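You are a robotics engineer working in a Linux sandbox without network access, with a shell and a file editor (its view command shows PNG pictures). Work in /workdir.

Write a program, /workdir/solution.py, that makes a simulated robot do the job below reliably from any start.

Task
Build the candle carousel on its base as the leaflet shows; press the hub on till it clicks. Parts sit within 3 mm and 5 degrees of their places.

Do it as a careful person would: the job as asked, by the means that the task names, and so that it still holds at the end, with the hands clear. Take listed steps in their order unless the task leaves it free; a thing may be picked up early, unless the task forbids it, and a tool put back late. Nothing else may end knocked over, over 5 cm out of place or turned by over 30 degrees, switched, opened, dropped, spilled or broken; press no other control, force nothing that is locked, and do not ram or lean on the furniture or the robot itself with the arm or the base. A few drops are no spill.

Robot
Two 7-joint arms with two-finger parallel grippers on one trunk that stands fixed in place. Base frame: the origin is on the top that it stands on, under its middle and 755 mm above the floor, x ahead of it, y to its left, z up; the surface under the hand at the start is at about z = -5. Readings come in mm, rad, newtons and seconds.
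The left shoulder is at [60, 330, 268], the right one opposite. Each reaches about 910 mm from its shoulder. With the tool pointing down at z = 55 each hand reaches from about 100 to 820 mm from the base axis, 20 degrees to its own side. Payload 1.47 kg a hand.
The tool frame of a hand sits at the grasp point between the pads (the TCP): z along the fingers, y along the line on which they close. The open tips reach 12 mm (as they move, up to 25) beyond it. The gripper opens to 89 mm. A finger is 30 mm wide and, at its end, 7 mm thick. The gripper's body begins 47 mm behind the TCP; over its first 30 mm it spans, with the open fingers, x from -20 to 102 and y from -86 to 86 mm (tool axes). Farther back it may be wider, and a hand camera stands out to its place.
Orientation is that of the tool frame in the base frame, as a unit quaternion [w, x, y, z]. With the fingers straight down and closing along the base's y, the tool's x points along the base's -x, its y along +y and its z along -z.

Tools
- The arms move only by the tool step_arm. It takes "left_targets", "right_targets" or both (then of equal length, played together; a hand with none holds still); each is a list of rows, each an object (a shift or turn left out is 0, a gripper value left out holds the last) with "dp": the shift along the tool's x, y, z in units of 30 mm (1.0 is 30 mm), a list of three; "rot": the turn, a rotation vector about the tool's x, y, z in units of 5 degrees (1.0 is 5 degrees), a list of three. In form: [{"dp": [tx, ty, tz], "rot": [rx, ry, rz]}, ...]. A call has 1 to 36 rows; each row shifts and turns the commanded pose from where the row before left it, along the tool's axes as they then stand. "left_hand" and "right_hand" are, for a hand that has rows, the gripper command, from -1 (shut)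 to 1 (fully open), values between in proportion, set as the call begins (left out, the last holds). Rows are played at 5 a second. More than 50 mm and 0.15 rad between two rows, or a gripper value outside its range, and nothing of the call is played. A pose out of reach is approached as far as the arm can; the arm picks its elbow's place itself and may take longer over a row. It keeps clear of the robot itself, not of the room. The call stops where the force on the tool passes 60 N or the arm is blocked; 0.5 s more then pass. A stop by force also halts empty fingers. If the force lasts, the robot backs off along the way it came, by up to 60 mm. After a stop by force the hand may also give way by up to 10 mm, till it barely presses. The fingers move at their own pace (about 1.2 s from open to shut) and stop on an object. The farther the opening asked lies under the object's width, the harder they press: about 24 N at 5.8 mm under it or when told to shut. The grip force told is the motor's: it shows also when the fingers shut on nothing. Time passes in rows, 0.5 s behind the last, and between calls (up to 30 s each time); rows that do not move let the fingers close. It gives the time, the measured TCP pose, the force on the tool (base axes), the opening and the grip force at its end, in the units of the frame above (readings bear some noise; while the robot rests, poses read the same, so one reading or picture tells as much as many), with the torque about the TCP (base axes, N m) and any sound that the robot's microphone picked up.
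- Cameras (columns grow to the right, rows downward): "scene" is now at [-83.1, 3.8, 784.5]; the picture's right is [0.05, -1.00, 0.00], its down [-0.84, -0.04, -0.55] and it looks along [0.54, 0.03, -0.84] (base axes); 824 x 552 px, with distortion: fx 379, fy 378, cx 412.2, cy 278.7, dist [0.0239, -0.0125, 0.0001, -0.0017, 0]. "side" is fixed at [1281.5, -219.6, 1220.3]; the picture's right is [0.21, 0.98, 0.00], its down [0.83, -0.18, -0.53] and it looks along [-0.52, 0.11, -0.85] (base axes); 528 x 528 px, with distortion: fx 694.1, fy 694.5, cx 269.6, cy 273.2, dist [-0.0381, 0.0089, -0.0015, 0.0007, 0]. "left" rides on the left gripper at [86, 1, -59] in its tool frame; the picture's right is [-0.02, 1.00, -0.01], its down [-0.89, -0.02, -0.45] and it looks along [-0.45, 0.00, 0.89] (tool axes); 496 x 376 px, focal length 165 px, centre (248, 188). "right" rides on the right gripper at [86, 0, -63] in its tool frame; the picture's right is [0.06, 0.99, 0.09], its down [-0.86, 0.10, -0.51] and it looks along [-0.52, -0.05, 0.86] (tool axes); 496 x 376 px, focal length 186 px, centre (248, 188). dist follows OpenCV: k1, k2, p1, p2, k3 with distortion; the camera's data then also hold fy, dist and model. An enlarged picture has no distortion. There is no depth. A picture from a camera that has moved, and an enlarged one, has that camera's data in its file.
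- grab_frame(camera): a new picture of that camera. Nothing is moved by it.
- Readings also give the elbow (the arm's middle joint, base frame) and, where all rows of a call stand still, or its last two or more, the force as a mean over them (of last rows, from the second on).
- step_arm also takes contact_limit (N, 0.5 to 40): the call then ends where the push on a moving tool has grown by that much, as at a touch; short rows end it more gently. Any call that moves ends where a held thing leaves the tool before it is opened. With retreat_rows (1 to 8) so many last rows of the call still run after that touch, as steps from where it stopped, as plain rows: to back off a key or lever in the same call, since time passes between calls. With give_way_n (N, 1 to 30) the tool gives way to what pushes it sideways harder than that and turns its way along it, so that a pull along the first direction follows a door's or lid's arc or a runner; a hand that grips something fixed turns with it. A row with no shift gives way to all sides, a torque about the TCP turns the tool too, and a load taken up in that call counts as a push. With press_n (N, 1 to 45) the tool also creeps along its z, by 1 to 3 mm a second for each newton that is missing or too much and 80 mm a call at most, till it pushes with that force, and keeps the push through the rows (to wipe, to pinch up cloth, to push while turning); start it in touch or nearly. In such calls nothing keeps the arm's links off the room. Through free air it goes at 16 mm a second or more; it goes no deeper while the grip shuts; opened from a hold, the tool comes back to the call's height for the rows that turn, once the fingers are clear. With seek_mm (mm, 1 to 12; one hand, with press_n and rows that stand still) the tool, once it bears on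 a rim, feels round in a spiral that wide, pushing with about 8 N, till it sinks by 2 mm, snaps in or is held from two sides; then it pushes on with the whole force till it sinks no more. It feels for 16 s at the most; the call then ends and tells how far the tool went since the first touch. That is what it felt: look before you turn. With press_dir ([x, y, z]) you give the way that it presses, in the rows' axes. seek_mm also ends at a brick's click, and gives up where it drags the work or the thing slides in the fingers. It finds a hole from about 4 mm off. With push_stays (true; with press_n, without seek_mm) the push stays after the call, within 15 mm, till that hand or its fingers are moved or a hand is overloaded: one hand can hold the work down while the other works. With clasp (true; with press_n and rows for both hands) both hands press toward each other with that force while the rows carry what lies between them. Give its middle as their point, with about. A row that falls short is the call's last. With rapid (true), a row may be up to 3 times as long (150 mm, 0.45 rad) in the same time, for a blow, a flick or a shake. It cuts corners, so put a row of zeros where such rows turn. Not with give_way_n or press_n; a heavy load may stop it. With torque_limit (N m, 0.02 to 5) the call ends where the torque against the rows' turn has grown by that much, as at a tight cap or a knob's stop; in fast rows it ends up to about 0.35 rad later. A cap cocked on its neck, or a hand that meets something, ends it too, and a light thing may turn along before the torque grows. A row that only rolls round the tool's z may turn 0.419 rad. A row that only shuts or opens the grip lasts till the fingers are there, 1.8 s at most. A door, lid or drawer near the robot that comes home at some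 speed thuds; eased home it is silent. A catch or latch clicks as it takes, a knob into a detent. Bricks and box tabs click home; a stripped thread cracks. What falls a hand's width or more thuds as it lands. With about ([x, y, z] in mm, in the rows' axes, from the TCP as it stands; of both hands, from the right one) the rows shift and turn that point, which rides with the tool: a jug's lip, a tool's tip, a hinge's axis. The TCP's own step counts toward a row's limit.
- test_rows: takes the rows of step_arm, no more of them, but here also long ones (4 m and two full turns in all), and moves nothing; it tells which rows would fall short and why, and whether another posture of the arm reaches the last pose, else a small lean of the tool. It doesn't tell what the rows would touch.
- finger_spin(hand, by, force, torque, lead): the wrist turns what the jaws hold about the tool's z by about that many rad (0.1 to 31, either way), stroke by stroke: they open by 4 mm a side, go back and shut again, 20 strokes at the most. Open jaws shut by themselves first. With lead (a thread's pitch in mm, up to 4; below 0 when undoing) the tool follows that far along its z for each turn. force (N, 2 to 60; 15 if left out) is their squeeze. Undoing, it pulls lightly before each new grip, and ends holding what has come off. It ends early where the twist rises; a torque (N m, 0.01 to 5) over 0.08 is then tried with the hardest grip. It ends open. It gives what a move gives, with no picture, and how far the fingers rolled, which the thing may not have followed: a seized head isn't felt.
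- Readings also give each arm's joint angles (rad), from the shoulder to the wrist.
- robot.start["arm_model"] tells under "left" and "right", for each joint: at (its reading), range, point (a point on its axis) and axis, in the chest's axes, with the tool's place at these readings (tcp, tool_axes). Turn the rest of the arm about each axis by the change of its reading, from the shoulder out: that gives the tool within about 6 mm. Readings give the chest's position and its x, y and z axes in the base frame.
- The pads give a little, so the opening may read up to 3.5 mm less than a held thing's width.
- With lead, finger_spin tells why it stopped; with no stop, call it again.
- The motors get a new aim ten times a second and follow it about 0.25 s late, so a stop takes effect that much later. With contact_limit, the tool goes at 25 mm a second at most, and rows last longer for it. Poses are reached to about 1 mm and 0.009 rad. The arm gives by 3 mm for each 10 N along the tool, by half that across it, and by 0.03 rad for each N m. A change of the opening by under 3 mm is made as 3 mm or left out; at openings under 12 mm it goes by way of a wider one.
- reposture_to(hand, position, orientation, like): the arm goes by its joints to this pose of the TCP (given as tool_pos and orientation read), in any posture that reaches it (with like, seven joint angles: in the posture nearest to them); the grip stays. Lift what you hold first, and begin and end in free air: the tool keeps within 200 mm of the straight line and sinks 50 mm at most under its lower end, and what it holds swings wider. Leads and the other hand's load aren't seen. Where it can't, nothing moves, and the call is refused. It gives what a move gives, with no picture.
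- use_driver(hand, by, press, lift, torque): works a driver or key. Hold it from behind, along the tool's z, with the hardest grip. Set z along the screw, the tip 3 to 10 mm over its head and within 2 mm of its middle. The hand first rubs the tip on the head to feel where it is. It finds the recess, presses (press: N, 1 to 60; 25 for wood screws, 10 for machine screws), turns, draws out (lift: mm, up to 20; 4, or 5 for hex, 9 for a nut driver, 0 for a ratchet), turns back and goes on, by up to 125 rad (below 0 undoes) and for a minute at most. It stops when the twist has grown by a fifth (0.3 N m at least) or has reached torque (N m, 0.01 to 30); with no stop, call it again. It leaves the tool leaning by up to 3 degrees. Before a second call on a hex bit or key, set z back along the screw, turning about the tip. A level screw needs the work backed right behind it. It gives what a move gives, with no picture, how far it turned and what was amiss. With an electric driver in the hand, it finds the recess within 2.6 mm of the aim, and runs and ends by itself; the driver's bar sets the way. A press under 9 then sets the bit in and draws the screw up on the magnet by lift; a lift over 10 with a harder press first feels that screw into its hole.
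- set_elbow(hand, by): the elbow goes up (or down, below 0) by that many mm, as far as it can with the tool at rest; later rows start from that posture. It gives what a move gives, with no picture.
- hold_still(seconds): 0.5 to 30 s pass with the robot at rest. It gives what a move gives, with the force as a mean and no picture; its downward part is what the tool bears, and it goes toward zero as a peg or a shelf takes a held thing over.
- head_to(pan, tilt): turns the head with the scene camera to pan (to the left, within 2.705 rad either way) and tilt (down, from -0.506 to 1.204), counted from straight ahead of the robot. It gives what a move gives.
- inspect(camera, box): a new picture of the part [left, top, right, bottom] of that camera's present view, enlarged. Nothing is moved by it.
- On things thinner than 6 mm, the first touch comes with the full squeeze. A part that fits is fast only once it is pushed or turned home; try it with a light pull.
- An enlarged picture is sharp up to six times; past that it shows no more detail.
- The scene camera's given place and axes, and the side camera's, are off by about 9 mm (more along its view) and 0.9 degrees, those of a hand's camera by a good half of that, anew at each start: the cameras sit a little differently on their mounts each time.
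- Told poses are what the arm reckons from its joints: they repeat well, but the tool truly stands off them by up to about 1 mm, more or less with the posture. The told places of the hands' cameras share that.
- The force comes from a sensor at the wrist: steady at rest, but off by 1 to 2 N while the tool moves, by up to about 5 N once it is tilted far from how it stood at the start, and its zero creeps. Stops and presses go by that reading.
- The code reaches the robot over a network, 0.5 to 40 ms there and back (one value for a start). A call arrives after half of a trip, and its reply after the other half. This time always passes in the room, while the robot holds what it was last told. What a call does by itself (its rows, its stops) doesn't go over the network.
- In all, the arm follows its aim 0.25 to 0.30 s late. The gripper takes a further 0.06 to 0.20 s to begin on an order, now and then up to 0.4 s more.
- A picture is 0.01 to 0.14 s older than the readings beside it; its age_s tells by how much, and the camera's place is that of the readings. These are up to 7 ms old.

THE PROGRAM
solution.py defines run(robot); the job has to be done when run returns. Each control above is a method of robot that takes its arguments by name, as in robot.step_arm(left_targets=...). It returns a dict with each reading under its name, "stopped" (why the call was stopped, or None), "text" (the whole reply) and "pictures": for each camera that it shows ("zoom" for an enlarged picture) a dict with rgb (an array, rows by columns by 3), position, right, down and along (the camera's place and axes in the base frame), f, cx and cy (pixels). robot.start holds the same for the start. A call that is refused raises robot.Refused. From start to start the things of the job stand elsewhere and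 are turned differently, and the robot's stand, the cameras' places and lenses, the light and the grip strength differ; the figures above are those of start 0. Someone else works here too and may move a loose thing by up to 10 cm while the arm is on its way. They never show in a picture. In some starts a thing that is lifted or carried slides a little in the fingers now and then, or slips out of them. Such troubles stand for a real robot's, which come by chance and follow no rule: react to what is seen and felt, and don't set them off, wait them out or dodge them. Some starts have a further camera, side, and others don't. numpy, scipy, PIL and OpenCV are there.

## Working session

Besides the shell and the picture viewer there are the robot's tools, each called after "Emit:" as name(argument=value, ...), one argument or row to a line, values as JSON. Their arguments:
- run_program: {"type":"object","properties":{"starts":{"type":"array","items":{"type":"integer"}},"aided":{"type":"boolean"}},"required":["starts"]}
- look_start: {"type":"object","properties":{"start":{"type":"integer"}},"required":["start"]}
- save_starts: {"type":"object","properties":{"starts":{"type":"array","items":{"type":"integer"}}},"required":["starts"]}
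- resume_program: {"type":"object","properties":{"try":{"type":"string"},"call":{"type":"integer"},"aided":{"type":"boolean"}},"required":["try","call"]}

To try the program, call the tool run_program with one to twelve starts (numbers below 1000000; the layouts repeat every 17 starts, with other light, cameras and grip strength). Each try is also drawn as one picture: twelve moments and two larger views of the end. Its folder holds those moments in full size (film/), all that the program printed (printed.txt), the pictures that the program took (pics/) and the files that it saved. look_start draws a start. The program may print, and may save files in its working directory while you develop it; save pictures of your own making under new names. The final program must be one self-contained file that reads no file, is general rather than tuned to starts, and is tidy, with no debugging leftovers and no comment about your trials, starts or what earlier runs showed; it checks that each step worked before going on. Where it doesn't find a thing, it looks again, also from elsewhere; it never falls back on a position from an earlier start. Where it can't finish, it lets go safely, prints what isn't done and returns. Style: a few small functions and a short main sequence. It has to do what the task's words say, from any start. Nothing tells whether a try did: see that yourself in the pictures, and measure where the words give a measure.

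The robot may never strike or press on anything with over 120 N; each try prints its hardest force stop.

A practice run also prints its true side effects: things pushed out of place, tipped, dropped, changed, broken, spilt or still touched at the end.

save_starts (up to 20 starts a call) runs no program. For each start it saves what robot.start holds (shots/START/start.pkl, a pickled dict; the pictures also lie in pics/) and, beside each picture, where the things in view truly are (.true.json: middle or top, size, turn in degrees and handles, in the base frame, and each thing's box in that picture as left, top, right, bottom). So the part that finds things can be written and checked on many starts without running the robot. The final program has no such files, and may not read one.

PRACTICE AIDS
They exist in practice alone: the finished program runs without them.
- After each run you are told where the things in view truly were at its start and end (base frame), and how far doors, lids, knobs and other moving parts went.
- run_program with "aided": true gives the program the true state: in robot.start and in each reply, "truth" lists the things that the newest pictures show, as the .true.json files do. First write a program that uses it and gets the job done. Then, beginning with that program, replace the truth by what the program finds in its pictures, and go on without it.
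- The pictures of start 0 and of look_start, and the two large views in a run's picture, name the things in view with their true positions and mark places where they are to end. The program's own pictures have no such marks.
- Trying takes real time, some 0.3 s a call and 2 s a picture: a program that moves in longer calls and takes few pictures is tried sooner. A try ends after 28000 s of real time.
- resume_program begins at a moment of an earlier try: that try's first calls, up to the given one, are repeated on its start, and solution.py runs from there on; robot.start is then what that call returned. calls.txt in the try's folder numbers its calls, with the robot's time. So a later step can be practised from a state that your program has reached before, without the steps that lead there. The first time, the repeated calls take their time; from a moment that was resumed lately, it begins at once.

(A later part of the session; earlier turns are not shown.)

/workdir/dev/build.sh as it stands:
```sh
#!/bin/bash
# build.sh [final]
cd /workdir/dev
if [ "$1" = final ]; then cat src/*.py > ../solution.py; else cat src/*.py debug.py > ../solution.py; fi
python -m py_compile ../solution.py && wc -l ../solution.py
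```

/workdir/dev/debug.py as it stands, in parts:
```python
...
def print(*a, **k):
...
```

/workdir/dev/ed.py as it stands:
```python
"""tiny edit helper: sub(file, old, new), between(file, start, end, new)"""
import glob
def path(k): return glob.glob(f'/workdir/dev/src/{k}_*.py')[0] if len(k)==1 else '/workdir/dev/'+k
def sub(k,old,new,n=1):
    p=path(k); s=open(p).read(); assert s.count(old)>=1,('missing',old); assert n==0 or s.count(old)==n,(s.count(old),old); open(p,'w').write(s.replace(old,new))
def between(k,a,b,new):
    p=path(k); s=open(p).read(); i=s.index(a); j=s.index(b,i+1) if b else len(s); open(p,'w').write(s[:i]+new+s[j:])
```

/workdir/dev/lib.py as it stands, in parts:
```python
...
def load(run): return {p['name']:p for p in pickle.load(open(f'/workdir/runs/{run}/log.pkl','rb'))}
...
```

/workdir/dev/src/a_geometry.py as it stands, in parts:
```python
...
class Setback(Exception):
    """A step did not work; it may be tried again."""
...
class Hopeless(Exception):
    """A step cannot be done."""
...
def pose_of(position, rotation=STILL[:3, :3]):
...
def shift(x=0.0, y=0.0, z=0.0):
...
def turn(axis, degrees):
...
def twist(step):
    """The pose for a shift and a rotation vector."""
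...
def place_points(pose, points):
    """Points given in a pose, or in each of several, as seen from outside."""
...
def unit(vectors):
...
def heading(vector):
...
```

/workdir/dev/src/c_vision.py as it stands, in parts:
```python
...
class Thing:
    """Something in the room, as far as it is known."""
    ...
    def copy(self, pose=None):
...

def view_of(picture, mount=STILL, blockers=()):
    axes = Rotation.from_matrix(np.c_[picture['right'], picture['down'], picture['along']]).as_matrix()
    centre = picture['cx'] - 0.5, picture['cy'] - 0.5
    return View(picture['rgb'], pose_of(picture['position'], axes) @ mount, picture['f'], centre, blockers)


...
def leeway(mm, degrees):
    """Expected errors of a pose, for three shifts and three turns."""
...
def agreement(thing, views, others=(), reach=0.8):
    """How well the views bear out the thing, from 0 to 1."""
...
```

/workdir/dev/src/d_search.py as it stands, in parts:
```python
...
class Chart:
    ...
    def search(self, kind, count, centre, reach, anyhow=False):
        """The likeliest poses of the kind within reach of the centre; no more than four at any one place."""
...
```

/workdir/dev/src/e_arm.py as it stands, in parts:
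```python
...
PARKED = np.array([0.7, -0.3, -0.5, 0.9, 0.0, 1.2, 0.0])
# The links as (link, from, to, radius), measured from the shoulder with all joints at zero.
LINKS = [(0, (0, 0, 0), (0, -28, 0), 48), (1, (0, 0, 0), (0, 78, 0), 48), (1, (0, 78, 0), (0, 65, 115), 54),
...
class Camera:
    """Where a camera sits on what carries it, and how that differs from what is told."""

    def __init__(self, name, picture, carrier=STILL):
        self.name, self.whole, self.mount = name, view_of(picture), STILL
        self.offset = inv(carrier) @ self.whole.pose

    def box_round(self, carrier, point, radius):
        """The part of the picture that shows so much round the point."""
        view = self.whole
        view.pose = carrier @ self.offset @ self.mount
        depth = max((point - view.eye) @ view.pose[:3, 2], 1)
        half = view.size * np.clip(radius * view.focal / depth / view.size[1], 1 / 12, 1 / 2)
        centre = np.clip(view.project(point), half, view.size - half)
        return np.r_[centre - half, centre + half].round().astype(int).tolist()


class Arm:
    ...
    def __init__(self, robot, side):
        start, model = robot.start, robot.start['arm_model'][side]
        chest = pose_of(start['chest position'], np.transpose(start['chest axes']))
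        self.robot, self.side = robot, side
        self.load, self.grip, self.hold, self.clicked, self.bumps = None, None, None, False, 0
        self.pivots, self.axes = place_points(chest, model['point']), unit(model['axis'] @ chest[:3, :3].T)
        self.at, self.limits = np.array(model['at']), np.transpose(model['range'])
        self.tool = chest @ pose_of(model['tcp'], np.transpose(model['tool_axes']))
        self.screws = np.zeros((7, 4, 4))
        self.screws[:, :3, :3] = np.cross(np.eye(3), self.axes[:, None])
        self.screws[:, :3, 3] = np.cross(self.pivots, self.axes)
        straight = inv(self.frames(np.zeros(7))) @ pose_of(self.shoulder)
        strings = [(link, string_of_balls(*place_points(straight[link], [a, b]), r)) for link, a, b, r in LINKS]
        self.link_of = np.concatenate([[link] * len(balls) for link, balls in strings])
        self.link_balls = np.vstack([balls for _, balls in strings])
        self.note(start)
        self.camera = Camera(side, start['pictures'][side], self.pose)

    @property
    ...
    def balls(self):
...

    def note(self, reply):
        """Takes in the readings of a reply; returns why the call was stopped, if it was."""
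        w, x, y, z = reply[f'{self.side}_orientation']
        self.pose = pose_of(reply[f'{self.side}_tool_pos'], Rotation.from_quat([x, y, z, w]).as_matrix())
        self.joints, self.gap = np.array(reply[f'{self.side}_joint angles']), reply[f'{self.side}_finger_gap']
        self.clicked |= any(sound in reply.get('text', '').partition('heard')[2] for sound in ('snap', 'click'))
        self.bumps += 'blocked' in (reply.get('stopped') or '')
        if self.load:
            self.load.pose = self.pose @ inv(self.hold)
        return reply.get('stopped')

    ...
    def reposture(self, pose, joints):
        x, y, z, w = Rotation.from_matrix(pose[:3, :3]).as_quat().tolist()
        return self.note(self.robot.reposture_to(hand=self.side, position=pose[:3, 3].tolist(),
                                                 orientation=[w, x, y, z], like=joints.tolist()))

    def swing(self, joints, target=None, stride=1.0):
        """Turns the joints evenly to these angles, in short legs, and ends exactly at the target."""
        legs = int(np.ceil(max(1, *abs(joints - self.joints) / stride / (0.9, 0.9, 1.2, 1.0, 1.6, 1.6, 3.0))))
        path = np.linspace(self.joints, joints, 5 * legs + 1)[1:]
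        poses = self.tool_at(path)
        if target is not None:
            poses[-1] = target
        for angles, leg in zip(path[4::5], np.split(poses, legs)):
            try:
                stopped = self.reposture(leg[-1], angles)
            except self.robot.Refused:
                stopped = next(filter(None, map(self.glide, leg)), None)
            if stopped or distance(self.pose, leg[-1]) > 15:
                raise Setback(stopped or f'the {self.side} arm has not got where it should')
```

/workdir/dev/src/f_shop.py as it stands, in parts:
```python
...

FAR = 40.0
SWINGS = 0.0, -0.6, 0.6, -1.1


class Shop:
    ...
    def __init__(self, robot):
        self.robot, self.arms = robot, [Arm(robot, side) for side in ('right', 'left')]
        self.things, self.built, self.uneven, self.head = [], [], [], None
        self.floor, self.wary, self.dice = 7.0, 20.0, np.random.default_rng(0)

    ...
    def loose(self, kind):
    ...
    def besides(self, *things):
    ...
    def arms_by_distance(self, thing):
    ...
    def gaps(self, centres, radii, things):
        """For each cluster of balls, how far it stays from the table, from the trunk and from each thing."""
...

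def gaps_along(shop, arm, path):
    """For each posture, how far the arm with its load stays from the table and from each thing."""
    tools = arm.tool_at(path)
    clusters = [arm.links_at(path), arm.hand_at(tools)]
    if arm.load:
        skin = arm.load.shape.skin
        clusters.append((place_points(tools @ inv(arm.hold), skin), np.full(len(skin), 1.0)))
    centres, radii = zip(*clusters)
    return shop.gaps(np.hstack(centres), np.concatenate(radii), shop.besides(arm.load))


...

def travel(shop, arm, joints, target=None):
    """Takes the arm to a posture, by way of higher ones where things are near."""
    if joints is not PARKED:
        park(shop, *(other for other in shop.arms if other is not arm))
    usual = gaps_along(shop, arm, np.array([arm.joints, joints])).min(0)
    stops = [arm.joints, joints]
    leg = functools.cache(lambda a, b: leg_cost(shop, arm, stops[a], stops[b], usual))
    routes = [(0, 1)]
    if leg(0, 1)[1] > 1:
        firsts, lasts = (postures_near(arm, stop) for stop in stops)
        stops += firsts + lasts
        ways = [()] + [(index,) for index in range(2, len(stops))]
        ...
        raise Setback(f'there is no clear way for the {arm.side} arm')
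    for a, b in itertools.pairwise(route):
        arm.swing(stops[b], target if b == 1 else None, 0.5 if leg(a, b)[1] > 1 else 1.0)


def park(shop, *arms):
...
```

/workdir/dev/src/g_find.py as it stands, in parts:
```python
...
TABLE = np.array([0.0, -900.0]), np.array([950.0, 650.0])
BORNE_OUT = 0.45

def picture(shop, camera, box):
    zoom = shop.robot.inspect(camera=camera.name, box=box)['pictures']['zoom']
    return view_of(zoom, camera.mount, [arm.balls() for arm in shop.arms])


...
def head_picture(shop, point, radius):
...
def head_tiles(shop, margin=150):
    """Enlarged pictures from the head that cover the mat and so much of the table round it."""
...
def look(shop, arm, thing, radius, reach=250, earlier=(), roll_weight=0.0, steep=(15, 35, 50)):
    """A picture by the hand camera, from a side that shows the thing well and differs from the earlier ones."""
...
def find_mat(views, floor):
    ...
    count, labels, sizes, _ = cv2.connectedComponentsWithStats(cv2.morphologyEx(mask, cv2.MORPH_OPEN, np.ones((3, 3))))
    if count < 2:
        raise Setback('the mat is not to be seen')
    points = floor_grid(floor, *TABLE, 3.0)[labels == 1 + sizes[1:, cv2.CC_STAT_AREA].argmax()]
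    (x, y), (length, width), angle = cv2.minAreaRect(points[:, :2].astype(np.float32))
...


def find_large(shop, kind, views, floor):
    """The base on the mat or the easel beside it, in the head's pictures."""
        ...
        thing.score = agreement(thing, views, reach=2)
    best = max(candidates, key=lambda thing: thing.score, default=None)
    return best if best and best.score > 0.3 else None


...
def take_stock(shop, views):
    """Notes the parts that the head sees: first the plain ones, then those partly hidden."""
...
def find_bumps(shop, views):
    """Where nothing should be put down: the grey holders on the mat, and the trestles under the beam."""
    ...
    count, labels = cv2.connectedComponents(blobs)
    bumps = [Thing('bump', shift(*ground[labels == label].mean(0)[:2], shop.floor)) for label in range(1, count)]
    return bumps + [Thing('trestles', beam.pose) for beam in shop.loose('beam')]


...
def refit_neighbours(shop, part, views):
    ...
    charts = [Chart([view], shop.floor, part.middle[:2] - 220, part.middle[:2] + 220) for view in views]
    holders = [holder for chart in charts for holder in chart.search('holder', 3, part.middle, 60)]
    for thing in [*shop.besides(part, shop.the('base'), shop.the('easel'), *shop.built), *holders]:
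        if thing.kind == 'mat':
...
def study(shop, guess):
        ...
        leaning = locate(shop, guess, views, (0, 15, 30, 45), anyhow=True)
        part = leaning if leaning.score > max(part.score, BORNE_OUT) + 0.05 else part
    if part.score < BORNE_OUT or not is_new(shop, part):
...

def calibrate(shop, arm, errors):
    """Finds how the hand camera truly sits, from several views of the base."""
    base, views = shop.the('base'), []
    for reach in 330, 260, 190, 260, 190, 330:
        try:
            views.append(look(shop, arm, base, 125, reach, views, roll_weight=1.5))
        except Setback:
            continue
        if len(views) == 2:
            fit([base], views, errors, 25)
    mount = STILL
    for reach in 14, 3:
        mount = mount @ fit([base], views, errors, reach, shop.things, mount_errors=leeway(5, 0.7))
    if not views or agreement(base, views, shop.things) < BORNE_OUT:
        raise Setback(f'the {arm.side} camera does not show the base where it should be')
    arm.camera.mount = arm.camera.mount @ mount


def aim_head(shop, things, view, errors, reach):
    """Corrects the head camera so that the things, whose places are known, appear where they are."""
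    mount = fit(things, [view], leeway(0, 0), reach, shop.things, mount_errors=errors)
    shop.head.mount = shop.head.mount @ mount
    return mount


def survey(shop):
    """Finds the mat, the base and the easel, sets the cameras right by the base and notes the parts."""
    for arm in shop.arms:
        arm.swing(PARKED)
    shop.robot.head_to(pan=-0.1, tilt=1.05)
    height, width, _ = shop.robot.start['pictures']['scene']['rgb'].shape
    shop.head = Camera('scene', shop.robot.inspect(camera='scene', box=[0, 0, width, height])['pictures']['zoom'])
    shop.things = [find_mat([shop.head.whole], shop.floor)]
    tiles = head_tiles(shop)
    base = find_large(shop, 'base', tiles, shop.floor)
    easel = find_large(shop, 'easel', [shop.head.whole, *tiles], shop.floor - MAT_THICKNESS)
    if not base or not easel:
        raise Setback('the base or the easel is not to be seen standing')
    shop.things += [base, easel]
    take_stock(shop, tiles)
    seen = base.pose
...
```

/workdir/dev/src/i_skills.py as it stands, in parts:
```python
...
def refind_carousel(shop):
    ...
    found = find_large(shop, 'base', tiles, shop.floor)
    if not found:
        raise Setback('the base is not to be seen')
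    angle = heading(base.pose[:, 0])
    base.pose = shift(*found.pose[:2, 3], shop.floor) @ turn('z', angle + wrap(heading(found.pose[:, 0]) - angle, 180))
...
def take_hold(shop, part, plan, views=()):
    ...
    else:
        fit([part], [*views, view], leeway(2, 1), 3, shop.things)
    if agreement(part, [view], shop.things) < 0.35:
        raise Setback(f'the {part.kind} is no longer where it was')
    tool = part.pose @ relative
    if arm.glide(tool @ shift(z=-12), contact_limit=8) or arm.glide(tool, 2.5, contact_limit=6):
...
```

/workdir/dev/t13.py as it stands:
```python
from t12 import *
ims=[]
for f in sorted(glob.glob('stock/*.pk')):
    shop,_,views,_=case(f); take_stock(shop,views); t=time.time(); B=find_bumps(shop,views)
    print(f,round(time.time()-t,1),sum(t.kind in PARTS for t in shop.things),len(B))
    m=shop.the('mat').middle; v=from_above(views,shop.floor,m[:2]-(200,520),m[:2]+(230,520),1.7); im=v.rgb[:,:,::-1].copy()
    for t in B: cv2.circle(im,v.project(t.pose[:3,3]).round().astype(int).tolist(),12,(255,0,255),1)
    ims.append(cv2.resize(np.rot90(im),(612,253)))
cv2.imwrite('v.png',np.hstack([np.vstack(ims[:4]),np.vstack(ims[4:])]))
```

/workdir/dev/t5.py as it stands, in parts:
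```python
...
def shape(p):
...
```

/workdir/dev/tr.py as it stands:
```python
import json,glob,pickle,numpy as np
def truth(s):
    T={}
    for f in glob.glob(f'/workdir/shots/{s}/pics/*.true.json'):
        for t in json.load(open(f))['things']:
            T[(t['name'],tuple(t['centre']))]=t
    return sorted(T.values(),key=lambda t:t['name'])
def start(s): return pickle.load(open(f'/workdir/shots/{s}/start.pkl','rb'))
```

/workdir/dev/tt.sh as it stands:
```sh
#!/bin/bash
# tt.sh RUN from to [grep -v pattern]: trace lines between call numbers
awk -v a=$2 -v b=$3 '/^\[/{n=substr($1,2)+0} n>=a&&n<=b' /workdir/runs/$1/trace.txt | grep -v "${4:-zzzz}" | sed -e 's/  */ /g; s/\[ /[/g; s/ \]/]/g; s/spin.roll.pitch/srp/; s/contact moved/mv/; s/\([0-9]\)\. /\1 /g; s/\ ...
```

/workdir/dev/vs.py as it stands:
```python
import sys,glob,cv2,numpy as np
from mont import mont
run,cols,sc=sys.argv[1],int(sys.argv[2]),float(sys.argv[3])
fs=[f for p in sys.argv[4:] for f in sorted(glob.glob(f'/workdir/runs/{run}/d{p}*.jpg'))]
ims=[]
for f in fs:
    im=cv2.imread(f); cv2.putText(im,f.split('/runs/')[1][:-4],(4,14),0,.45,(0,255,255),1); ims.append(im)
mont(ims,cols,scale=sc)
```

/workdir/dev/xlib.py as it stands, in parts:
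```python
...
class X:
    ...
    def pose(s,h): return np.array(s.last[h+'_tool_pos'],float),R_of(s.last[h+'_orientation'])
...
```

View /workdir/dev/v.png

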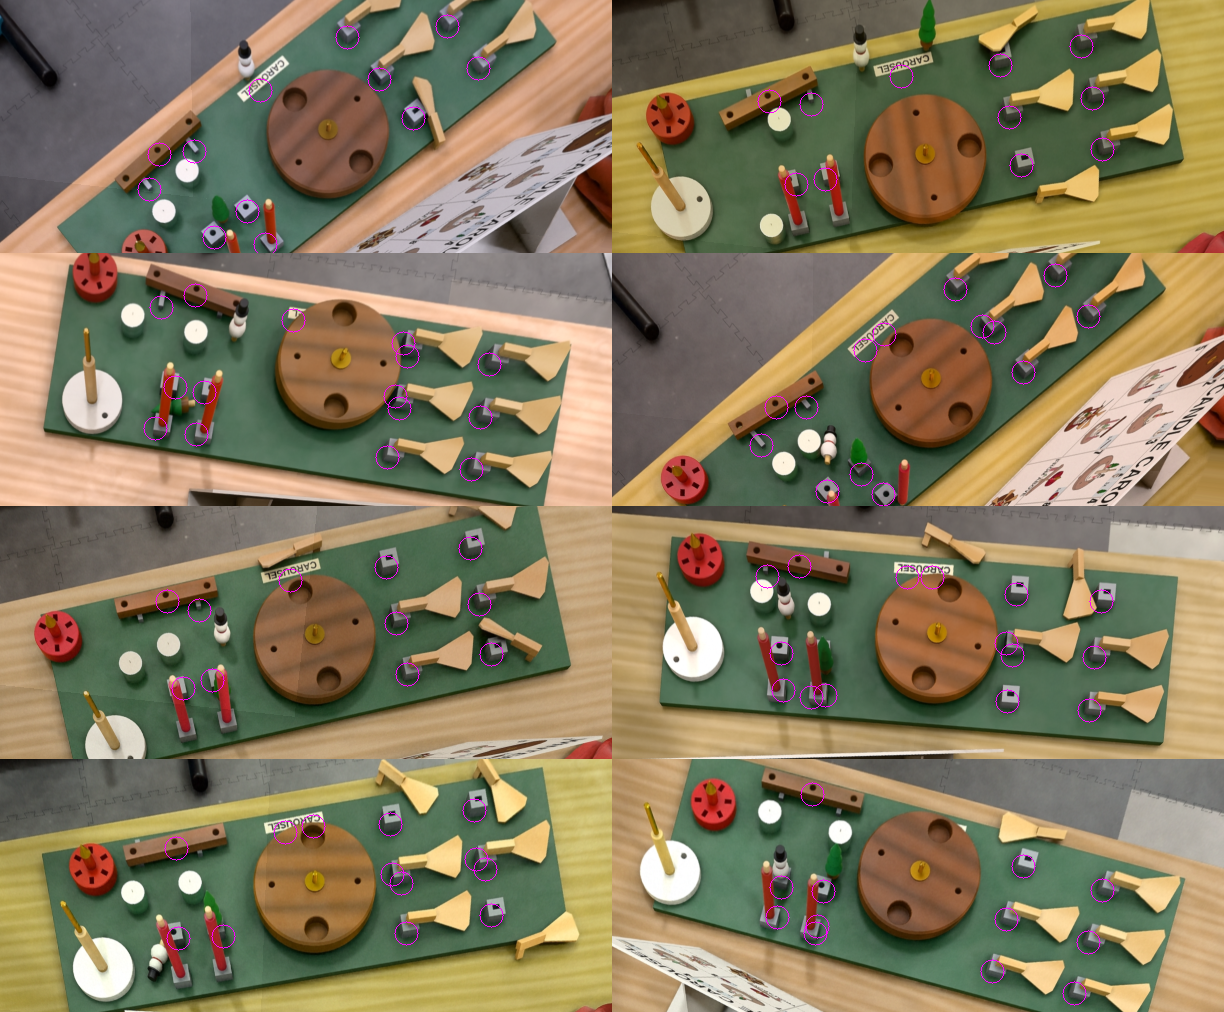

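```bash
cd /workdir/dev && python - <<'EOF'
from ed import *
sub('g','BORNE_OUT = 0.45','BORNE_OUT = 0.37')
sub('g','leaning.score > max(part.score, BORNE_OUT) + 0.05','leaning.score > max(part.score + 0.05, BORNE_OUT + 0.1)')
sub('g','mount_errors=leeway(5, 0.7))','mount_errors=leeway((5, 5, 9), 0.7))')
sub('g',"""    holders = [holder for chart in charts for holder in chart.search('holder', 3, part.middle, 60)]
""","""    holders = [Thing('holder', bump.pose) for bump in shop.uneven if bump.kind == 'bump']
    holders += [holder for chart in charts for holder in chart.search('holder', 3, part.middle, 60)]
""")
sub('g',"""    bumps = [Thing('bump', shift(*ground[labels == label].mean(0)[:2], shop.floor)) for label in range(1, count)]
    return bumps + [Thing('trestles', beam.pose) for beam in shop.loose('beam')]
""","""    feet = [ground[labels == label].mean(0) - (0, 0, 12) for label in range(1, count)]
    return [*(Thing('bump', pose_of(foot, mat.pose[:3, :3])) for foot in feet),
            *(Thing('trestles', beam.pose) for beam in shop.loose('beam'))]
""")
sub('i',"""        fit([part], [*views, view], leeway(2, 1), 3, shop.things)
    if agreement(part, [view], shop.things) < 0.35:
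""","""        fit([part], [*views, view], leeway(2, 1), 3, shop.things)
        fit([part], [view], leeway((1.5, 1.5, 0.3), 0.2), 2, shop.things, pose_of(part.middle, view.pose[:3, :3]))
    if agreement(part, [view], shop.things) < min(0.35, 0.55 * part.score):
""")
between('e','    def swing(','        path = np.linspace','''    def swing(self, joints, target=None):
        """Turns the joints evenly to these angles, leg by leg, and ends exactly at the target."""
        legs = int(np.ceil(max(1, *abs(joints - self.joints) / LONGEST_LEG)))
''')
sub('e',"# The links as","LONGEST_LEG = np.array([0.9, 0.9, 1.2, 1.0, 1.6, 1.6, 3.0])\n# The links as")
sub('f','''def gaps_along(shop, arm, path):
    """For each posture, how far the arm with its load stays from the table and from each thing."""
''','''def gaps_along(shop, arm, path, swell=0.0):
    """For each posture, how far the arm stays from the table and from each thing, with hand and load so much bigger."""
''')
sub('f','''    return shop.gaps(np.hstack(centres), np.concatenate(radii), shop.besides(arm.load))
''','''    return shop.gaps(np.hstack(centres), np.r_[radii[0], np.concatenate(radii[1:]) + swell], shop.besides(arm.load))
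''')
sub('f','''def travel(shop''','''def leg_ends(shop, arm, start, end):
    """Postures that divide a way into legs. The hand strays on a long leg, so near things they are short."""
    length, middle = (abs(end - start) / LONGEST_LEG).max(), (start + end) / 2
    if length < 0.2 or length < 1 and gaps_along(shop, arm, np.linspace(start, end, 13), 100 * length).min() > 0:
        return [end]
    return leg_ends(shop, arm, start, middle) + leg_ends(shop, arm, middle, end)


def travel(shop''')
sub('f','''    for a, b in itertools.pairwise(route):
        arm.swing(stops[b], target if b == 1 else None, 0.5 if leg(a, b)[1] > 1 else 1.0)
''','''    for a, b in itertools.pairwise(route):
        for end in leg_ends(shop, arm, stops[a], stops[b]):
            arm.swing(end, target if end is joints else None)
''')
EOF
./tt.sh 023_start16 100 330 'down\|confirm' | cut -c1-170 | head -40
```

```text
[100] anyhow snowman [454.2 228.8 17.7] ypr[-21 83.8 180] s0.55
[100] study snowman [454.5 228.8 18.2] ypr[-20.2 82 180] s0.57 -> snowman [454.2 228.8 17.7] ypr[-20.9 83.8 180] s0.55 7.3s
[100] plan 11.1 right at[0 0 47] srp[-0 0 70] early0.0 lean26 0.1s
Setback: the snowman is no longer where it was.
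[117] anyhow snowman [454.1 228.6 17.7] ypr[-20.9 83.3 -180] s0.57
[117] study snowman [454.2 228.8 17.8] ypr[-21.4 83.7 179.6] s0.55 -> snowman [454.1 228.6 17.7] ypr[-20.9 83.3 180] s0.57 7.0s
[117] plan 12.3 right at[0 0 47] srp[-0 0 -70] early0.0 lean27 0.1s
Setback: the snowman is no longer where it was.
[135] anyhow snowman [454.2 228.6 18] ypr[-20.7 83.4 -180] s0.58
[135] study snowman [454.2 228.6 17.7] ypr[-20.2 83.4 -179.3] s0.57 -> snowman [454.2 228.6 18] ypr[-20.8 83.4 -180] s0.57 7.8s
[135] plan 11.8 right at[0 0 47] srp[-0 0 70] early0.0 lean27 0.1s
Setback: the snowman is no longer where it was.
[153] anyhow snowman [454.3 228.8 17.9] ypr[-20.9 83.3 180] s0.57
[153] study snowman [454.2 228.6 18] ypr[-20.9 83.4 180] s0.57 -> snowman [454.3 228.8 17.9] ypr[-20.8 83.3 180] s0.58 8.3s
[153] plan 13.1 right at[0 0 47] srp[-0 0 -70] early0.0 lean27 0.1s
[164] held snowman [454.4 228.9 18] ypr[-18.8 83.4 -177.9] s0.58 gap 20.7 off [-0.3 0.4 3.1] q [0.82 1 0.5 1.23 -0.98 1.16 1.97]
[168] in hand s0.43 [0.47] mv [1.06 -0.03 -0.81] rot [-0.1 3 1.2] lean 26 q [0.82 0.91 0.52 1.21 -0.93 1.24 1.9]
Setback: the snowman cannot be put there as it is held.
[174] in hand s0.41 [0.45] mv [0.41 0.1 -1.33] rot [0 -2 0.2] lean 22 q [0.07 0.18 -0.02 2.28 -0.64 0.59 1.6]
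[185] study snowman [566.4 -370.4 32.6] ypr[-54.3 84 -174.3] s0.58 -> snowman [565.5 -370.9 22.8] ypr[122.1 75.4 -0] s0.64 1.9s
[185] plan 7.8 right at[0 0 47] srp[-0 0 58] early0.0 lean17 0.4s
[192] held snowman [565.5 -370.9 23] ypr[122.1 75 0] s0.64 gap 20.3 off [1.7 1 0.8] q [0.04 0.32 -0.04 2.26 -0.56 0.46 -1.63]
[196] in hand s0.47 [0.48] mv [-0.09 -0.05 -0.74] rot [0.3 0.1 1.8] lean 17 q [0.02 0.18 0.01 2.25 -0.46 0.61 -1.74]
[202] carousel moved [0.36 0.6 1.96] 0.35 rotor 178.8->177.7
[202] in hand s0.48 [0.46, 0.63] mv [-2.11 -0.09 1.1] rot [-0.1 -0.7 -1.4] lean 58 q [0.14 0.47 -0.01 1.96 1.26 1.08 -2.35]
[212] in hand s0.49 [0.42, 0.59] mv [-0.09 0.14 0.02] rot [-0 -0 -0.1] lean 59 q [0.13 0.46 0.01 1.97 1.28 1.08 -2.33]
[252] carousel moved [0.33 0.21 0.2] 0.04 rotor 177.8->-178.7
[252] in hand s0.52 [0.43, 0.63] mv [0.35 0.26 -0.13] rot [-0.1 -0.1 -0.5] lean 59 q [0.11 0.47 0.03 1.96 1.26 1.08 -2.32]
[256] in hand s0.50 [0.38, 0.61] mv [0.11 -0.06 0.03] rot [0.1 -0.1 0.3] lean 59 q [0.1 0.5 0.03 1.9 1.2 1.14 -2.31]
[262] carousel moved [0.12 -0.7 -0.56] -0.59 rotor -178.4->169.3
[262] in hand s0.46 [0.37, 0.52] mv [-0.56 0.09 0.11] rot [-0.1 -0.3 -1] lean 59 q [0.1 0.56 0.04 1.89 1.22 1.12 -2.37]
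[262] misfit snowman 1.08 [0.7 -0.6 -2.5] tilt 1.3
[268] carousel moved [-0.67 0.2 0.18] 0.02 rotor 169.3->-178.7
[275] study fir [511.6 132.5 46.5] ypr[78.6 0.3 0] s0.47 -> fir [511.6 132.6 46.6] ypr[-127.6 0.4 0] s0.70 1.6s
[275] plan 5.4 left at[0 0 23.5] srp[-0 0 15] early0.0 lean15 0.4s
[283] held fir [511.6 132.7 46.6] ypr[-127.7 0.2 -0.1] s0.70 gap 27.6 off [0.3 -0.4 -0.1] q [0.31 0.44 0.02 1.99 0.27 0.89 -2.35]
[287] in hand s0.48 [0.54] mv [2.72 0.58 -2.74] rot [-0.8 -0.2 2.1] lean 15 q [0.31 0.33 0.02 1.96 0.24 1.02 -2.31]
[291] carousel moved [-0.88 -0.72 -1.63] -0.74 rotor -178.7->-178.1
[291] in hand s0.62 [0.63, 0.44] mv [-1 0.01 1] rot [-0.4 0 -0.1] lean 15 q [0.5 0.52 -0.01 1.74 0.34 0.82 -1.45]
[297] in hand s0.60 [0.56, 0.4] mv [-0.14 0.03 0.03] rot [0.1 0.4 0.2] lean 15 q [0.5 0.55 0.01 1.77 0.35 0.75 -1.46]
```

```bash
cd /workdir/dev && grep calibrated ../runs/023_start16/trace.txt; ./tt.sh 023_start16 202 268 'in hand' | cut -c1-120; grep -o "carousel base middle [^t]*turned [^ ]*" ../runs/023_start16/printed.txt | head; python vs.py 023_start16 2 1 0202_hover_snowman 0256_hover_snowman
```

```text
[31] calibrated right [ 0.66 -1.84  2.98] [-0.24 -0.45  0.47] base [569.  -31.7  35.6] ypr[93.1 -0.  -0. ] s0.79
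[53] calibrated left [  1.28  -0.59 -16.32] [-0.3  -0.65 -0.12] base [568.8 -32.6  33.4] ypr[92.7 -0.  -0. ] s0.79
[202] carousel moved [0.36 0.6 1.96] 0.35 rotor 178.8->177.7
[205] down 4 stop [-0.17 1.91 8.44] F [-0.2 0.6 2.4]
[206] down 8 stop [-0.17 1.91 8.54] F [0 0.9 2.6]
[215] down 4 stop [-0.28 0.01 8.12] F [0.1 0.2 2.2]
[216] down 8 stop [0.12 -0.39 8.12] F [-0.1 -0.2 2.2]
[220] down 4 stop [1.62 0.51 8.22] F [0 0.7 2.1]
[221] down 8 stop [1.32 0.31 8.22] F [-0.1 0.1 2.5]
[225] down 4 stop [0.72 0.41 8.22] F [0.2 0.6 2.2]
[226] down 8 stop [1.62 0.01 8.02] F [0.1 0.1 2.6]
[230] down 4 stop [-0.38 0.81 8.32] F [0 0.6 2.3]
[231] down 8 stop [-0.18 0.41 8.32] F [-0.4 0.5 2.5]
[235] down 4 stop [-1.78 0.41 8.22] F [0 0.7 2.3]
[236] down 8 stop [-1.28 0.01 8.42] F [0.3 0.2 2.3]
[240] down 4 stop [0.52 -0.79 8.42] F [-0.1 0.8 2.3]
[241] down 8 stop [0.52 -1.09 8.22] F [0.1 0.7 2.5]
[245] down 4 stop [0.72 -0.99 8.02] F [-0.1 0.6 2.5]
[246] down 8 stop [0.92 -1.29 8.02] F [0.1 0.6 2.3]
[252] carousel moved [0.33 0.21 0.2] 0.04 rotor 177.8->-178.7
[259] down 4 free [0.33 -0.32 -1.96] F [-0.1 0.8 2.8]
[262] carousel moved [0.12 -0.7 -0.56] -0.59 rotor -178.4->169.3
[262] misfit snowman 1.08 [0.7 -0.6 -2.5] tilt 1.3
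[268] carousel moved [-0.67 0.2 0.18] 0.02 rotor 169.3->-178.7
[268] confirm snowman True [0.34, 0.46]
```

View /workdir/dev/v.png

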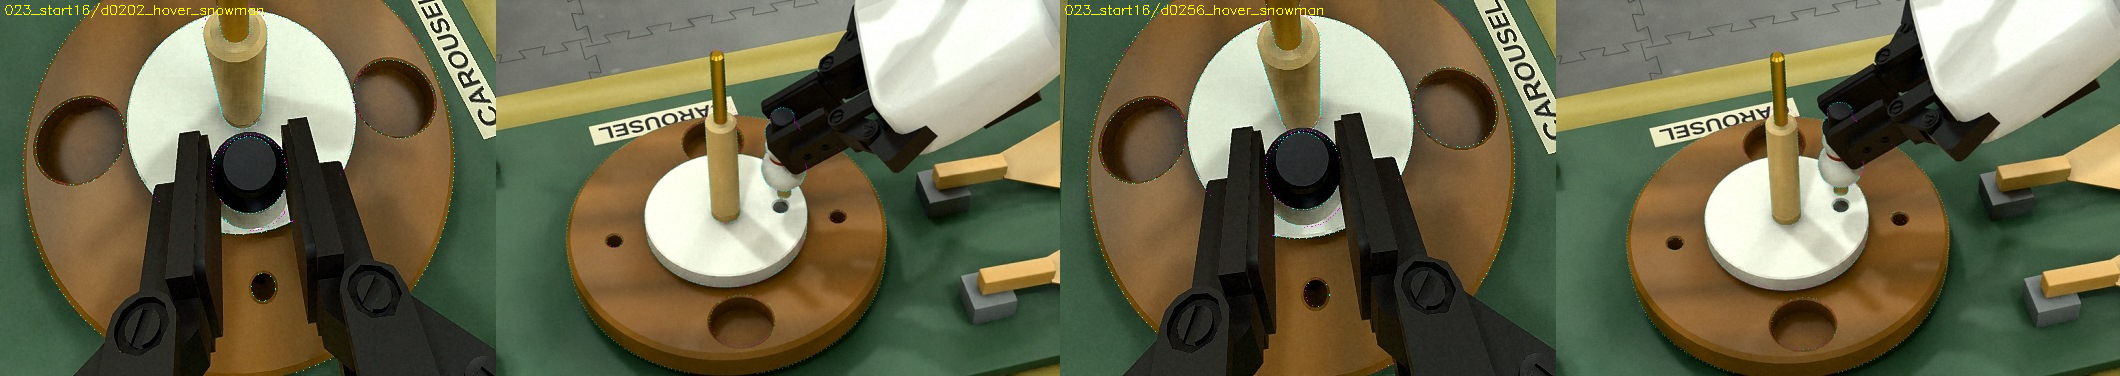

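```bash
cd /workdir/dev && cat > t15.py <<'EOF'
from lib import *
import re
def first(run):
    L=[]
    with open(f'/workdir/runs/{run}/log00.pk','rb') as f:
        while f.peek(1): L.append(pickle.load(f))
    return L[0],[x for x in L[1:] if not isinstance(x[2],tuple)]
for run in sys.argv[1:]:
    st,L=first(run); lines=[l for l in open(f'/workdir/runs/{run}/trace.txt') if 'calibrated' in l]
    class R: start=st
    for l in lines:
        n=int(l[1:l.index(']')]); side=l.split()[2]; nums=[np.array(x.split(),float) for x in re.findall(r'\[([^\]]*)\]',l)[1:]]
        arm=Arm(R,side); V=[]
        for name,k,r in L[:n]:
            if 't' in r and name!='inspect': arm.note(r)
            if name=='inspect' and k['camera']==side:
                p=r['pictures']['zoom']; V.append(view_of(dict(p,rgb=cv2.imdecode(p['rgb'],1)),twist(np.r_[nums[0],np.radians(nums[1])]),[arm.balls()]))
        base=Thing('base',pose_of(nums[2]-SHAPES['base'].middle)@turn('z',nums[3][0])); m=STILL
        for reach in 4,3,2: m=m@fit([base],V,leeway(15,(0,0,3)),reach,mount_errors=leeway(15,1.5))
        per=[]
        for v in V:
            b=base.copy(); fit([b],[v],leeway(5,(0,0,1)),2); per.append((b.middle-base.middle))
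        print(run[-7:],side[0],len(V),nums[0],nums[2],nums[3][0],'-> free: dm',m[:3,3],base.middle.round(1),round(heading(base.pose[:,0]),1),f'{agreement(base,V):.2f}','sd',np.std(per,0))
EOF
python t15.py $(ls ../runs | grep ^023); grep -c . all_truth.txt; ls ../shots
```

```text
start12 r 6 [-0.77  4.61  2.01] [440.2 -67.1  33.8] 137.7 -> free: dm [ 0.01 -0.   -0.  ] [440.2 -67.1  33.8] 137.7 0.64 sd [0.26 0.33 0.23]
start12 l 6 [ 3.69 -1.94  0.68] [441.3 -67.1  34.2] 137.4 -> free: dm [-0.02 -0.03  0.01] [441.3 -67.1  34.2] 137.4 0.66 sd [0.28 0.37 0.21]
start13 r 6 [-0.09  3.5  -5.39] [ 545.  -362.8   35.4] 84.9 -> free: dm [-0.04 -0.    0.01] [ 545.  -362.8   35.4] 84.9 0.62 sd [0.59 0.09 0.61]
start13 l 6 [-1.43  3.51 -9.42] [ 544.4 -363.4   36.4] 85.1 -> free: dm [-0.07  0.07 -0.08] [ 544.3 -363.3   36.4] 85.1 0.67 sd [0.34 0.22 0.29]
start14 r 6 [-2.25 -4.5  -7.79] [520.9 -91.   36.3] 108.8 -> free: dm [ 0.01  0.01 -0.  ] [520.9 -91.   36.3] 108.8 0.68 sd [0.31 0.31 0.42]
start14 l 6 [1.85 3.46 1.94] [520.4 -90.4  35.5] 108.8 -> free: dm [-0.01  0.03 -0.  ] [520.4 -90.4  35.5] 108.8 0.67 sd [0.45 0.3  0.12]
start16 r 6 [ 0.66 -1.84  2.98] [569.  -31.7  35.6] 93.1 -> free: dm [ 0. -0.  0.] [569.  -31.7  35.6] 93.1 0.70 sd [0.28 0.43 0.24]
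start16 l 6 [  1.28  -0.59 -16.32] [568.8 -32.6  33.4] 92.7 -> free: dm [ 0.01 -0.07  0.02] [568.9 -32.6  33.4] 92.6 0.64 sd [0.68 0.31 0.45]
start19 r 6 [ 2.49  8.08 -5.72] [502.3 -70.7  36.6] 12.0 -> free: dm [-0.   -0.    0.01] [502.3 -70.7  36.6] 12.0 0.69 sd [0.39 0.56 0.34]
start19 l 6 [-0.45 -2.28 -9.42] [502.7 -70.2  36.3] 11.6 -> free: dm [ 0.02  0.05 -0.01] [502.8 -70.1  36.4] 11.6 0.68 sd [0.28 0.36 0.45]
start20 r 6 [1.31 5.58 0.9 ] [462.6 -73.2  30.8] 131.1 -> free: dm [ 0.    0.01 -0.01] [462.6 -73.2  30.8] 131.1 0.72 sd [0.16 0.36 0.3 ]
start20 l 6 [-1.96  3.45 -1.94] [463.2 -72.   31.1] 131.0 -> free: dm [-0.01  0.01 -0.  ] [463.2 -72.   31.1] 131.0 0.66 sd [0.16 0.37 0.31]
start23 r 6 [-1.21  3.57 -1.01] [ 530.5 -133.5   35.5] 73.6 -> free: dm [-0.01 -0.01 -0.  ] [ 530.5 -133.5   35.5] 73.6 0.70 sd [0.39 0.38 0.35]
start23 l 6 [-2.89  3.12 -7.79] [ 530.4 -133.5   35.4] 73.7 -> free: dm [-0.07 -0.02 -0.02] [ 530.4 -133.5   35.4] 73.7 0.70 sd [0.25 0.23 0.21]
start25 r 6 [-1.62  2.85  1.4 ] [ 463.8 -225.5   30.5] 63.6 -> free: dm [-0.01  0.02  0.  ] [ 463.9 -225.5   30.5] 63.6 0.69 sd [0.15 0.43 0.37]
start25 l 6 [5.69 2.45 6.43] [ 464.6 -226.1   31. ] 63.7 -> free: dm [-0.01  0.01 -0.01] [ 464.6 -226.1   31. ] 63.7 0.67 sd [0.31 0.22 0.14]
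289
0
1
10
1000
11
12
123456
13
14
15
16
17
18
19
2
20
21
22
23
3
32
34
4
49
5
5000
6
7
77777
8
9
999999
```

```bash
cd /workdir/dev && python - <<'EOF'
from ed import *
sub('e','''    """Where a camera sits on what carries it, and how that differs from what is told."""''','''    """Where a camera sits on what carries it; how that differs from what is told, and how far the carrier is off."""''')
sub('e',"self.name, self.whole, self.mount = name, view_of(picture), STILL","self.name, self.whole, self.mount, self.bias = name, view_of(picture), STILL, np.zeros(3)")
sub('e',"""        self.note(start)
        self.camera = Camera(side, start['pictures'][side], self.pose)
""","""        self.camera = Camera(side, start['pictures'][side], self.told_pose(start))
        self.note(start)
""")
sub('e','''    def note(self, reply):
        """Takes in the readings of a reply; returns why the call was stopped, if it was."""
        w, x, y, z = reply[f'{self.side}_orientation']
        self.pose = pose_of(reply[f'{self.side}_tool_pos'], Rotation.from_quat([x, y, z, w]).as_matrix())
''','''    def told_pose(self, reply):
        w, x, y, z = reply[f'{self.side}_orientation']
        return pose_of(reply[f'{self.side}_tool_pos'], Rotation.from_quat([x, y, z, w]).as_matrix())

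    def note(self, reply):
        """Takes in the readings of a reply; returns why the call was stopped, if it was."""
        self.pose = pose_of(self.camera.bias) @ self.told_pose(reply)
''')
sub('e',"position=pose[:3, 3].tolist(),","position=(pose[:3, 3] - self.camera.bias).tolist(),")
sub('g',"""    return view_of(zoom, camera.mount, [arm.balls() for arm in shop.arms])
""","""    view = view_of(zoom, [arm.balls() for arm in shop.arms])
    view.pose = pose_of(camera.bias) @ view.pose @ camera.mount
    return view
""")
sub('c',"def view_of(picture, mount=STILL, blockers=()):","def view_of(picture, blockers=()):")
sub('c',"pose_of(picture['position'], axes) @ mount,","pose_of(picture['position'], axes),")
EOF
grep -n "def survey" -A40 src/g_find.py | head -5; ls ../shots/15/pics; python - <<'EOF'
import cv2
a=cv2.imread('/workdir/shots/15/pics/000_scene.png'); b=cv2.imread('/workdir/shots/9/pics/000_scene.png')
import numpy as np
print(a.shape,b.shape)
cv2.imwrite('/workdir/dev/v.png',np.hstack([cv2.resize(x,(824,552)) for x in (a,b)]))
EOF
```

```text
257:def survey(shop):
258-    """Finds the mat, the base and the easel, sets the cameras right by the base and notes the parts."""
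259-    for arm in shop.arms:
260-        arm.swing(PARKED)
261-    shop.robot.head_to(pan=-0.1, tilt=1.05)
000_left.json
000_left.png
000_left.true.json
000_right.json
000_right.png
000_right.true.json
000_scene.json
000_scene.png
000_scene.true.json
000_side.json
000_side.png
000_side.true.json
(552, 824, 3) (552, 824, 3)
```

View /workdir/dev/v.png

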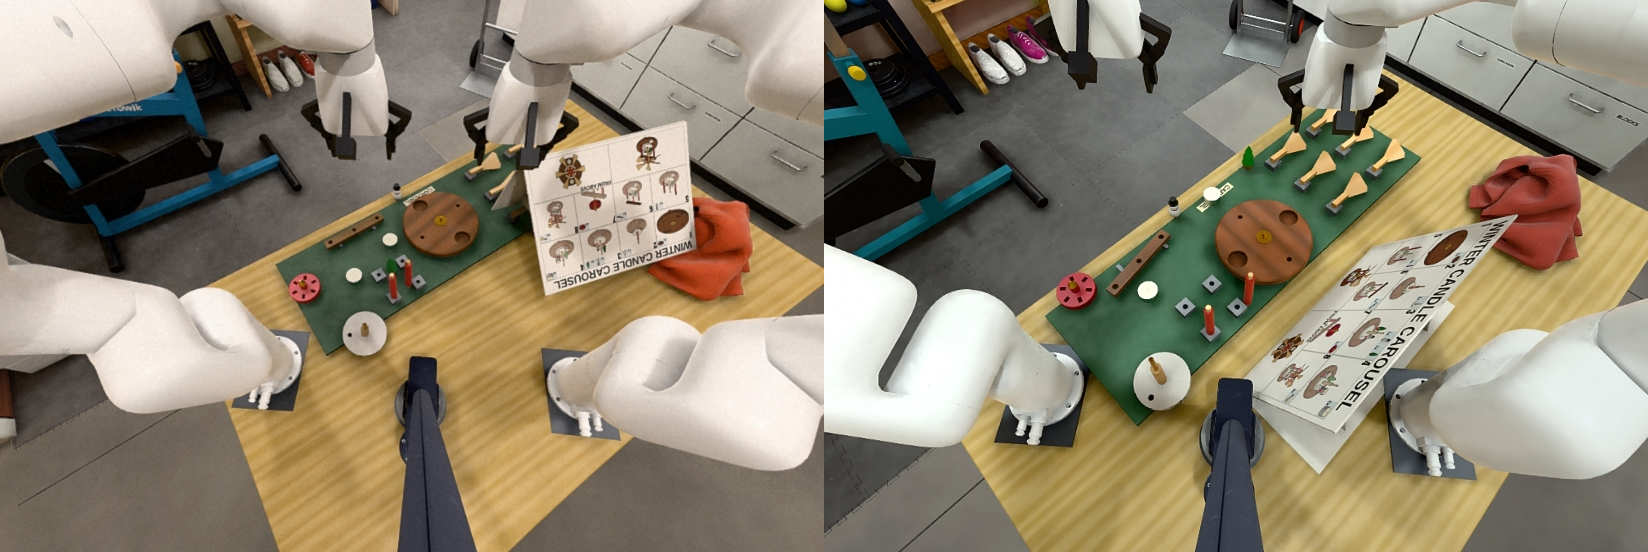

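```bash
cd /workdir/dev && python - <<'EOF'
from ed import *
sub('g',"""    if count < 2:
        raise Setback('the mat is not to be seen')
""","""    if count < 2:
        raise Setback('the mat is not to be seen')
""")
between('g','def calibrate',None,'''def calibrate(shop, arm, errors):
    """Finds how the hand camera truly sits, from several views of the base; returns where this hand has the base."""
    base, views = shop.the('base'), []
    for reach in 330, 260, 190, 260, 190, 330:
        try:
            views.append(look(shop, arm, base, 125, reach, views, roll_weight=1.5))
        except Setback:
            continue
        if len(views) == 2:
            fit([base], views, errors, 25)
    mount = STILL
    for reach in 14, 3:
        mount = mount @ fit([base], views, errors, reach, shop.things, mount_errors=leeway((5, 5, 9), 0.7))
    if len(views) < 3 or min(agreement(base, [view], shop.things, 2) for view in views) < BORNE_OUT:
        raise Setback(f'the {arm.side} camera does not show the base where it should be')
    arm.camera.mount = arm.camera.mount @ mount
    return base.pose[:3, 3]


def calibrate_hands(shop):
    """Sets both hand cameras right, and makes the arms agree on where the base is."""
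    base = shop.the('base')
    near, far = shop.arms_by_distance(base)
    places = calibrate(shop, near, leeway(15, (0, 0, 3))), calibrate(shop, far, leeway(1, (0, 0, 0.3)))
    if norm(np.subtract(*places)) > 4:
        raise Setback('the hands do not agree on where the base is')
    base.pose = pose_of(np.mean(places, 0), base.pose[:3, :3])
    for arm, place in zip((near, far), places):
        arm.camera.bias += base.pose[:3, 3] - place
    shop.floor = base.pose[2, 3]


def aim_head(shop, things, view, errors, reach):
    """Corrects the head camera so that the things, whose places are known, appear where they are."""
    shop.head.mount = shop.head.mount @ fit(things, [view], leeway(0, 0), reach, shop.things, mount_errors=errors)


def calibrate_head(shop, seen):
    """Sets the head camera right, which has seen the base at that pose."""
    base = shop.the('base')
    park(shop, *shop.arms)
    view = head_picture(shop, place_points(seen, base.shape.middle), 130)
    rays = unit(place_points(inv(view.pose), [seen[:3, 3], base.pose[:3, 3]]))
    shop.head.mount = twist(np.r_[0, 0, 0, np.cross(*rays)])
    view.pose = view.pose @ shop.head.mount
    aim_head(shop, [base], view, leeway((7, 7, 12), 0.9), 8)


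def find_bench(shop):
    """Finds the mat, the base and the easel as the head sees them; returns its pictures."""
    height, width, _ = shop.robot.start['pictures']['scene']['rgb'].shape
    shop.head = Camera('scene', shop.robot.inspect(camera='scene', box=[0, 0, width, height])['pictures']['zoom'])
    shop.things, shop.wary = [find_mat([shop.head.whole], shop.floor)], WARY
    tiles = head_tiles(shop)
    shop.things.append(find_large(shop, 'base', tiles, shop.floor))
    shop.things.append(find_large(shop, 'easel', [shop.head.whole, *tiles], shop.floor - MAT_THICKNESS))
    return tiles


def take_bearings(shop):
    """Finds what stands on the table, sets the cameras right by the base, and then notes the parts afresh."""
    tiles = find_bench(shop)
    base, easel = shop.the('base'), shop.the('easel')
    take_stock(shop, tiles)
    seen = base.pose
    calibrate_hands(shop)
    calibrate_head(shop, seen)
    for tile in tiles:
        tile.pose = tile.pose @ shop.head.mount
    easel.pose = pose_of((base.pose - seen)[:3, 3]) @ easel.pose
    easel.pose[2, 3] += shop.floor - MAT_THICKNESS - place_points(easel.pose, easel.shape.corners)[:, 2].min()
    fit([easel], tiles, leeway((12, 12, 0), (0, 0, 3)), 14)
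    shop.things, shop.wary = [find_mat(tiles, shop.floor), base, easel], 0.0
    take_stock(shop, tiles)
    shop.uneven = find_bumps(shop, tiles)


def survey(shop):
    """Takes the bearings, with the head turned otherwise if that fails."""
    for arm in shop.arms:
        arm.swing(PARKED)
    for pan, tilt in (-0.1, 1.05), (0.05, 1.0), (-0.3, 1.1), (0.2, 1.15):
        try:
            park(shop, *shop.arms)
            shop.robot.head_to(pan=pan, tilt=tilt)
            return take_bearings(shop)
        except Setback as setback:
            print(f'Setback: {setback}.')
    raise Hopeless('the work place cannot be made out')
''')
sub('g',"""    best = max(candidates, key=lambda thing: thing.score, default=None)
    return best if best and best.score > 0.3 else None
""","""    if not any(thing.score > 0.3 for thing in candidates):
        raise Setback(f'the {kind} is not to be seen')
    return max(candidates, key=lambda thing: thing.score)
""")
sub('i',"""    if not found:
        raise Setback('the base is not to be seen')
""","")
sub('f',"FAR = 40.0\n","FAR = 40.0\n# How much more room is left while the cameras are not yet set right.\nWARY = 20.0\n")
sub('f',"7.0, 20.0, np.random","7.0, WARY, np.random")
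EOF
./build.sh
```

```text
2078 ../solution.py
```

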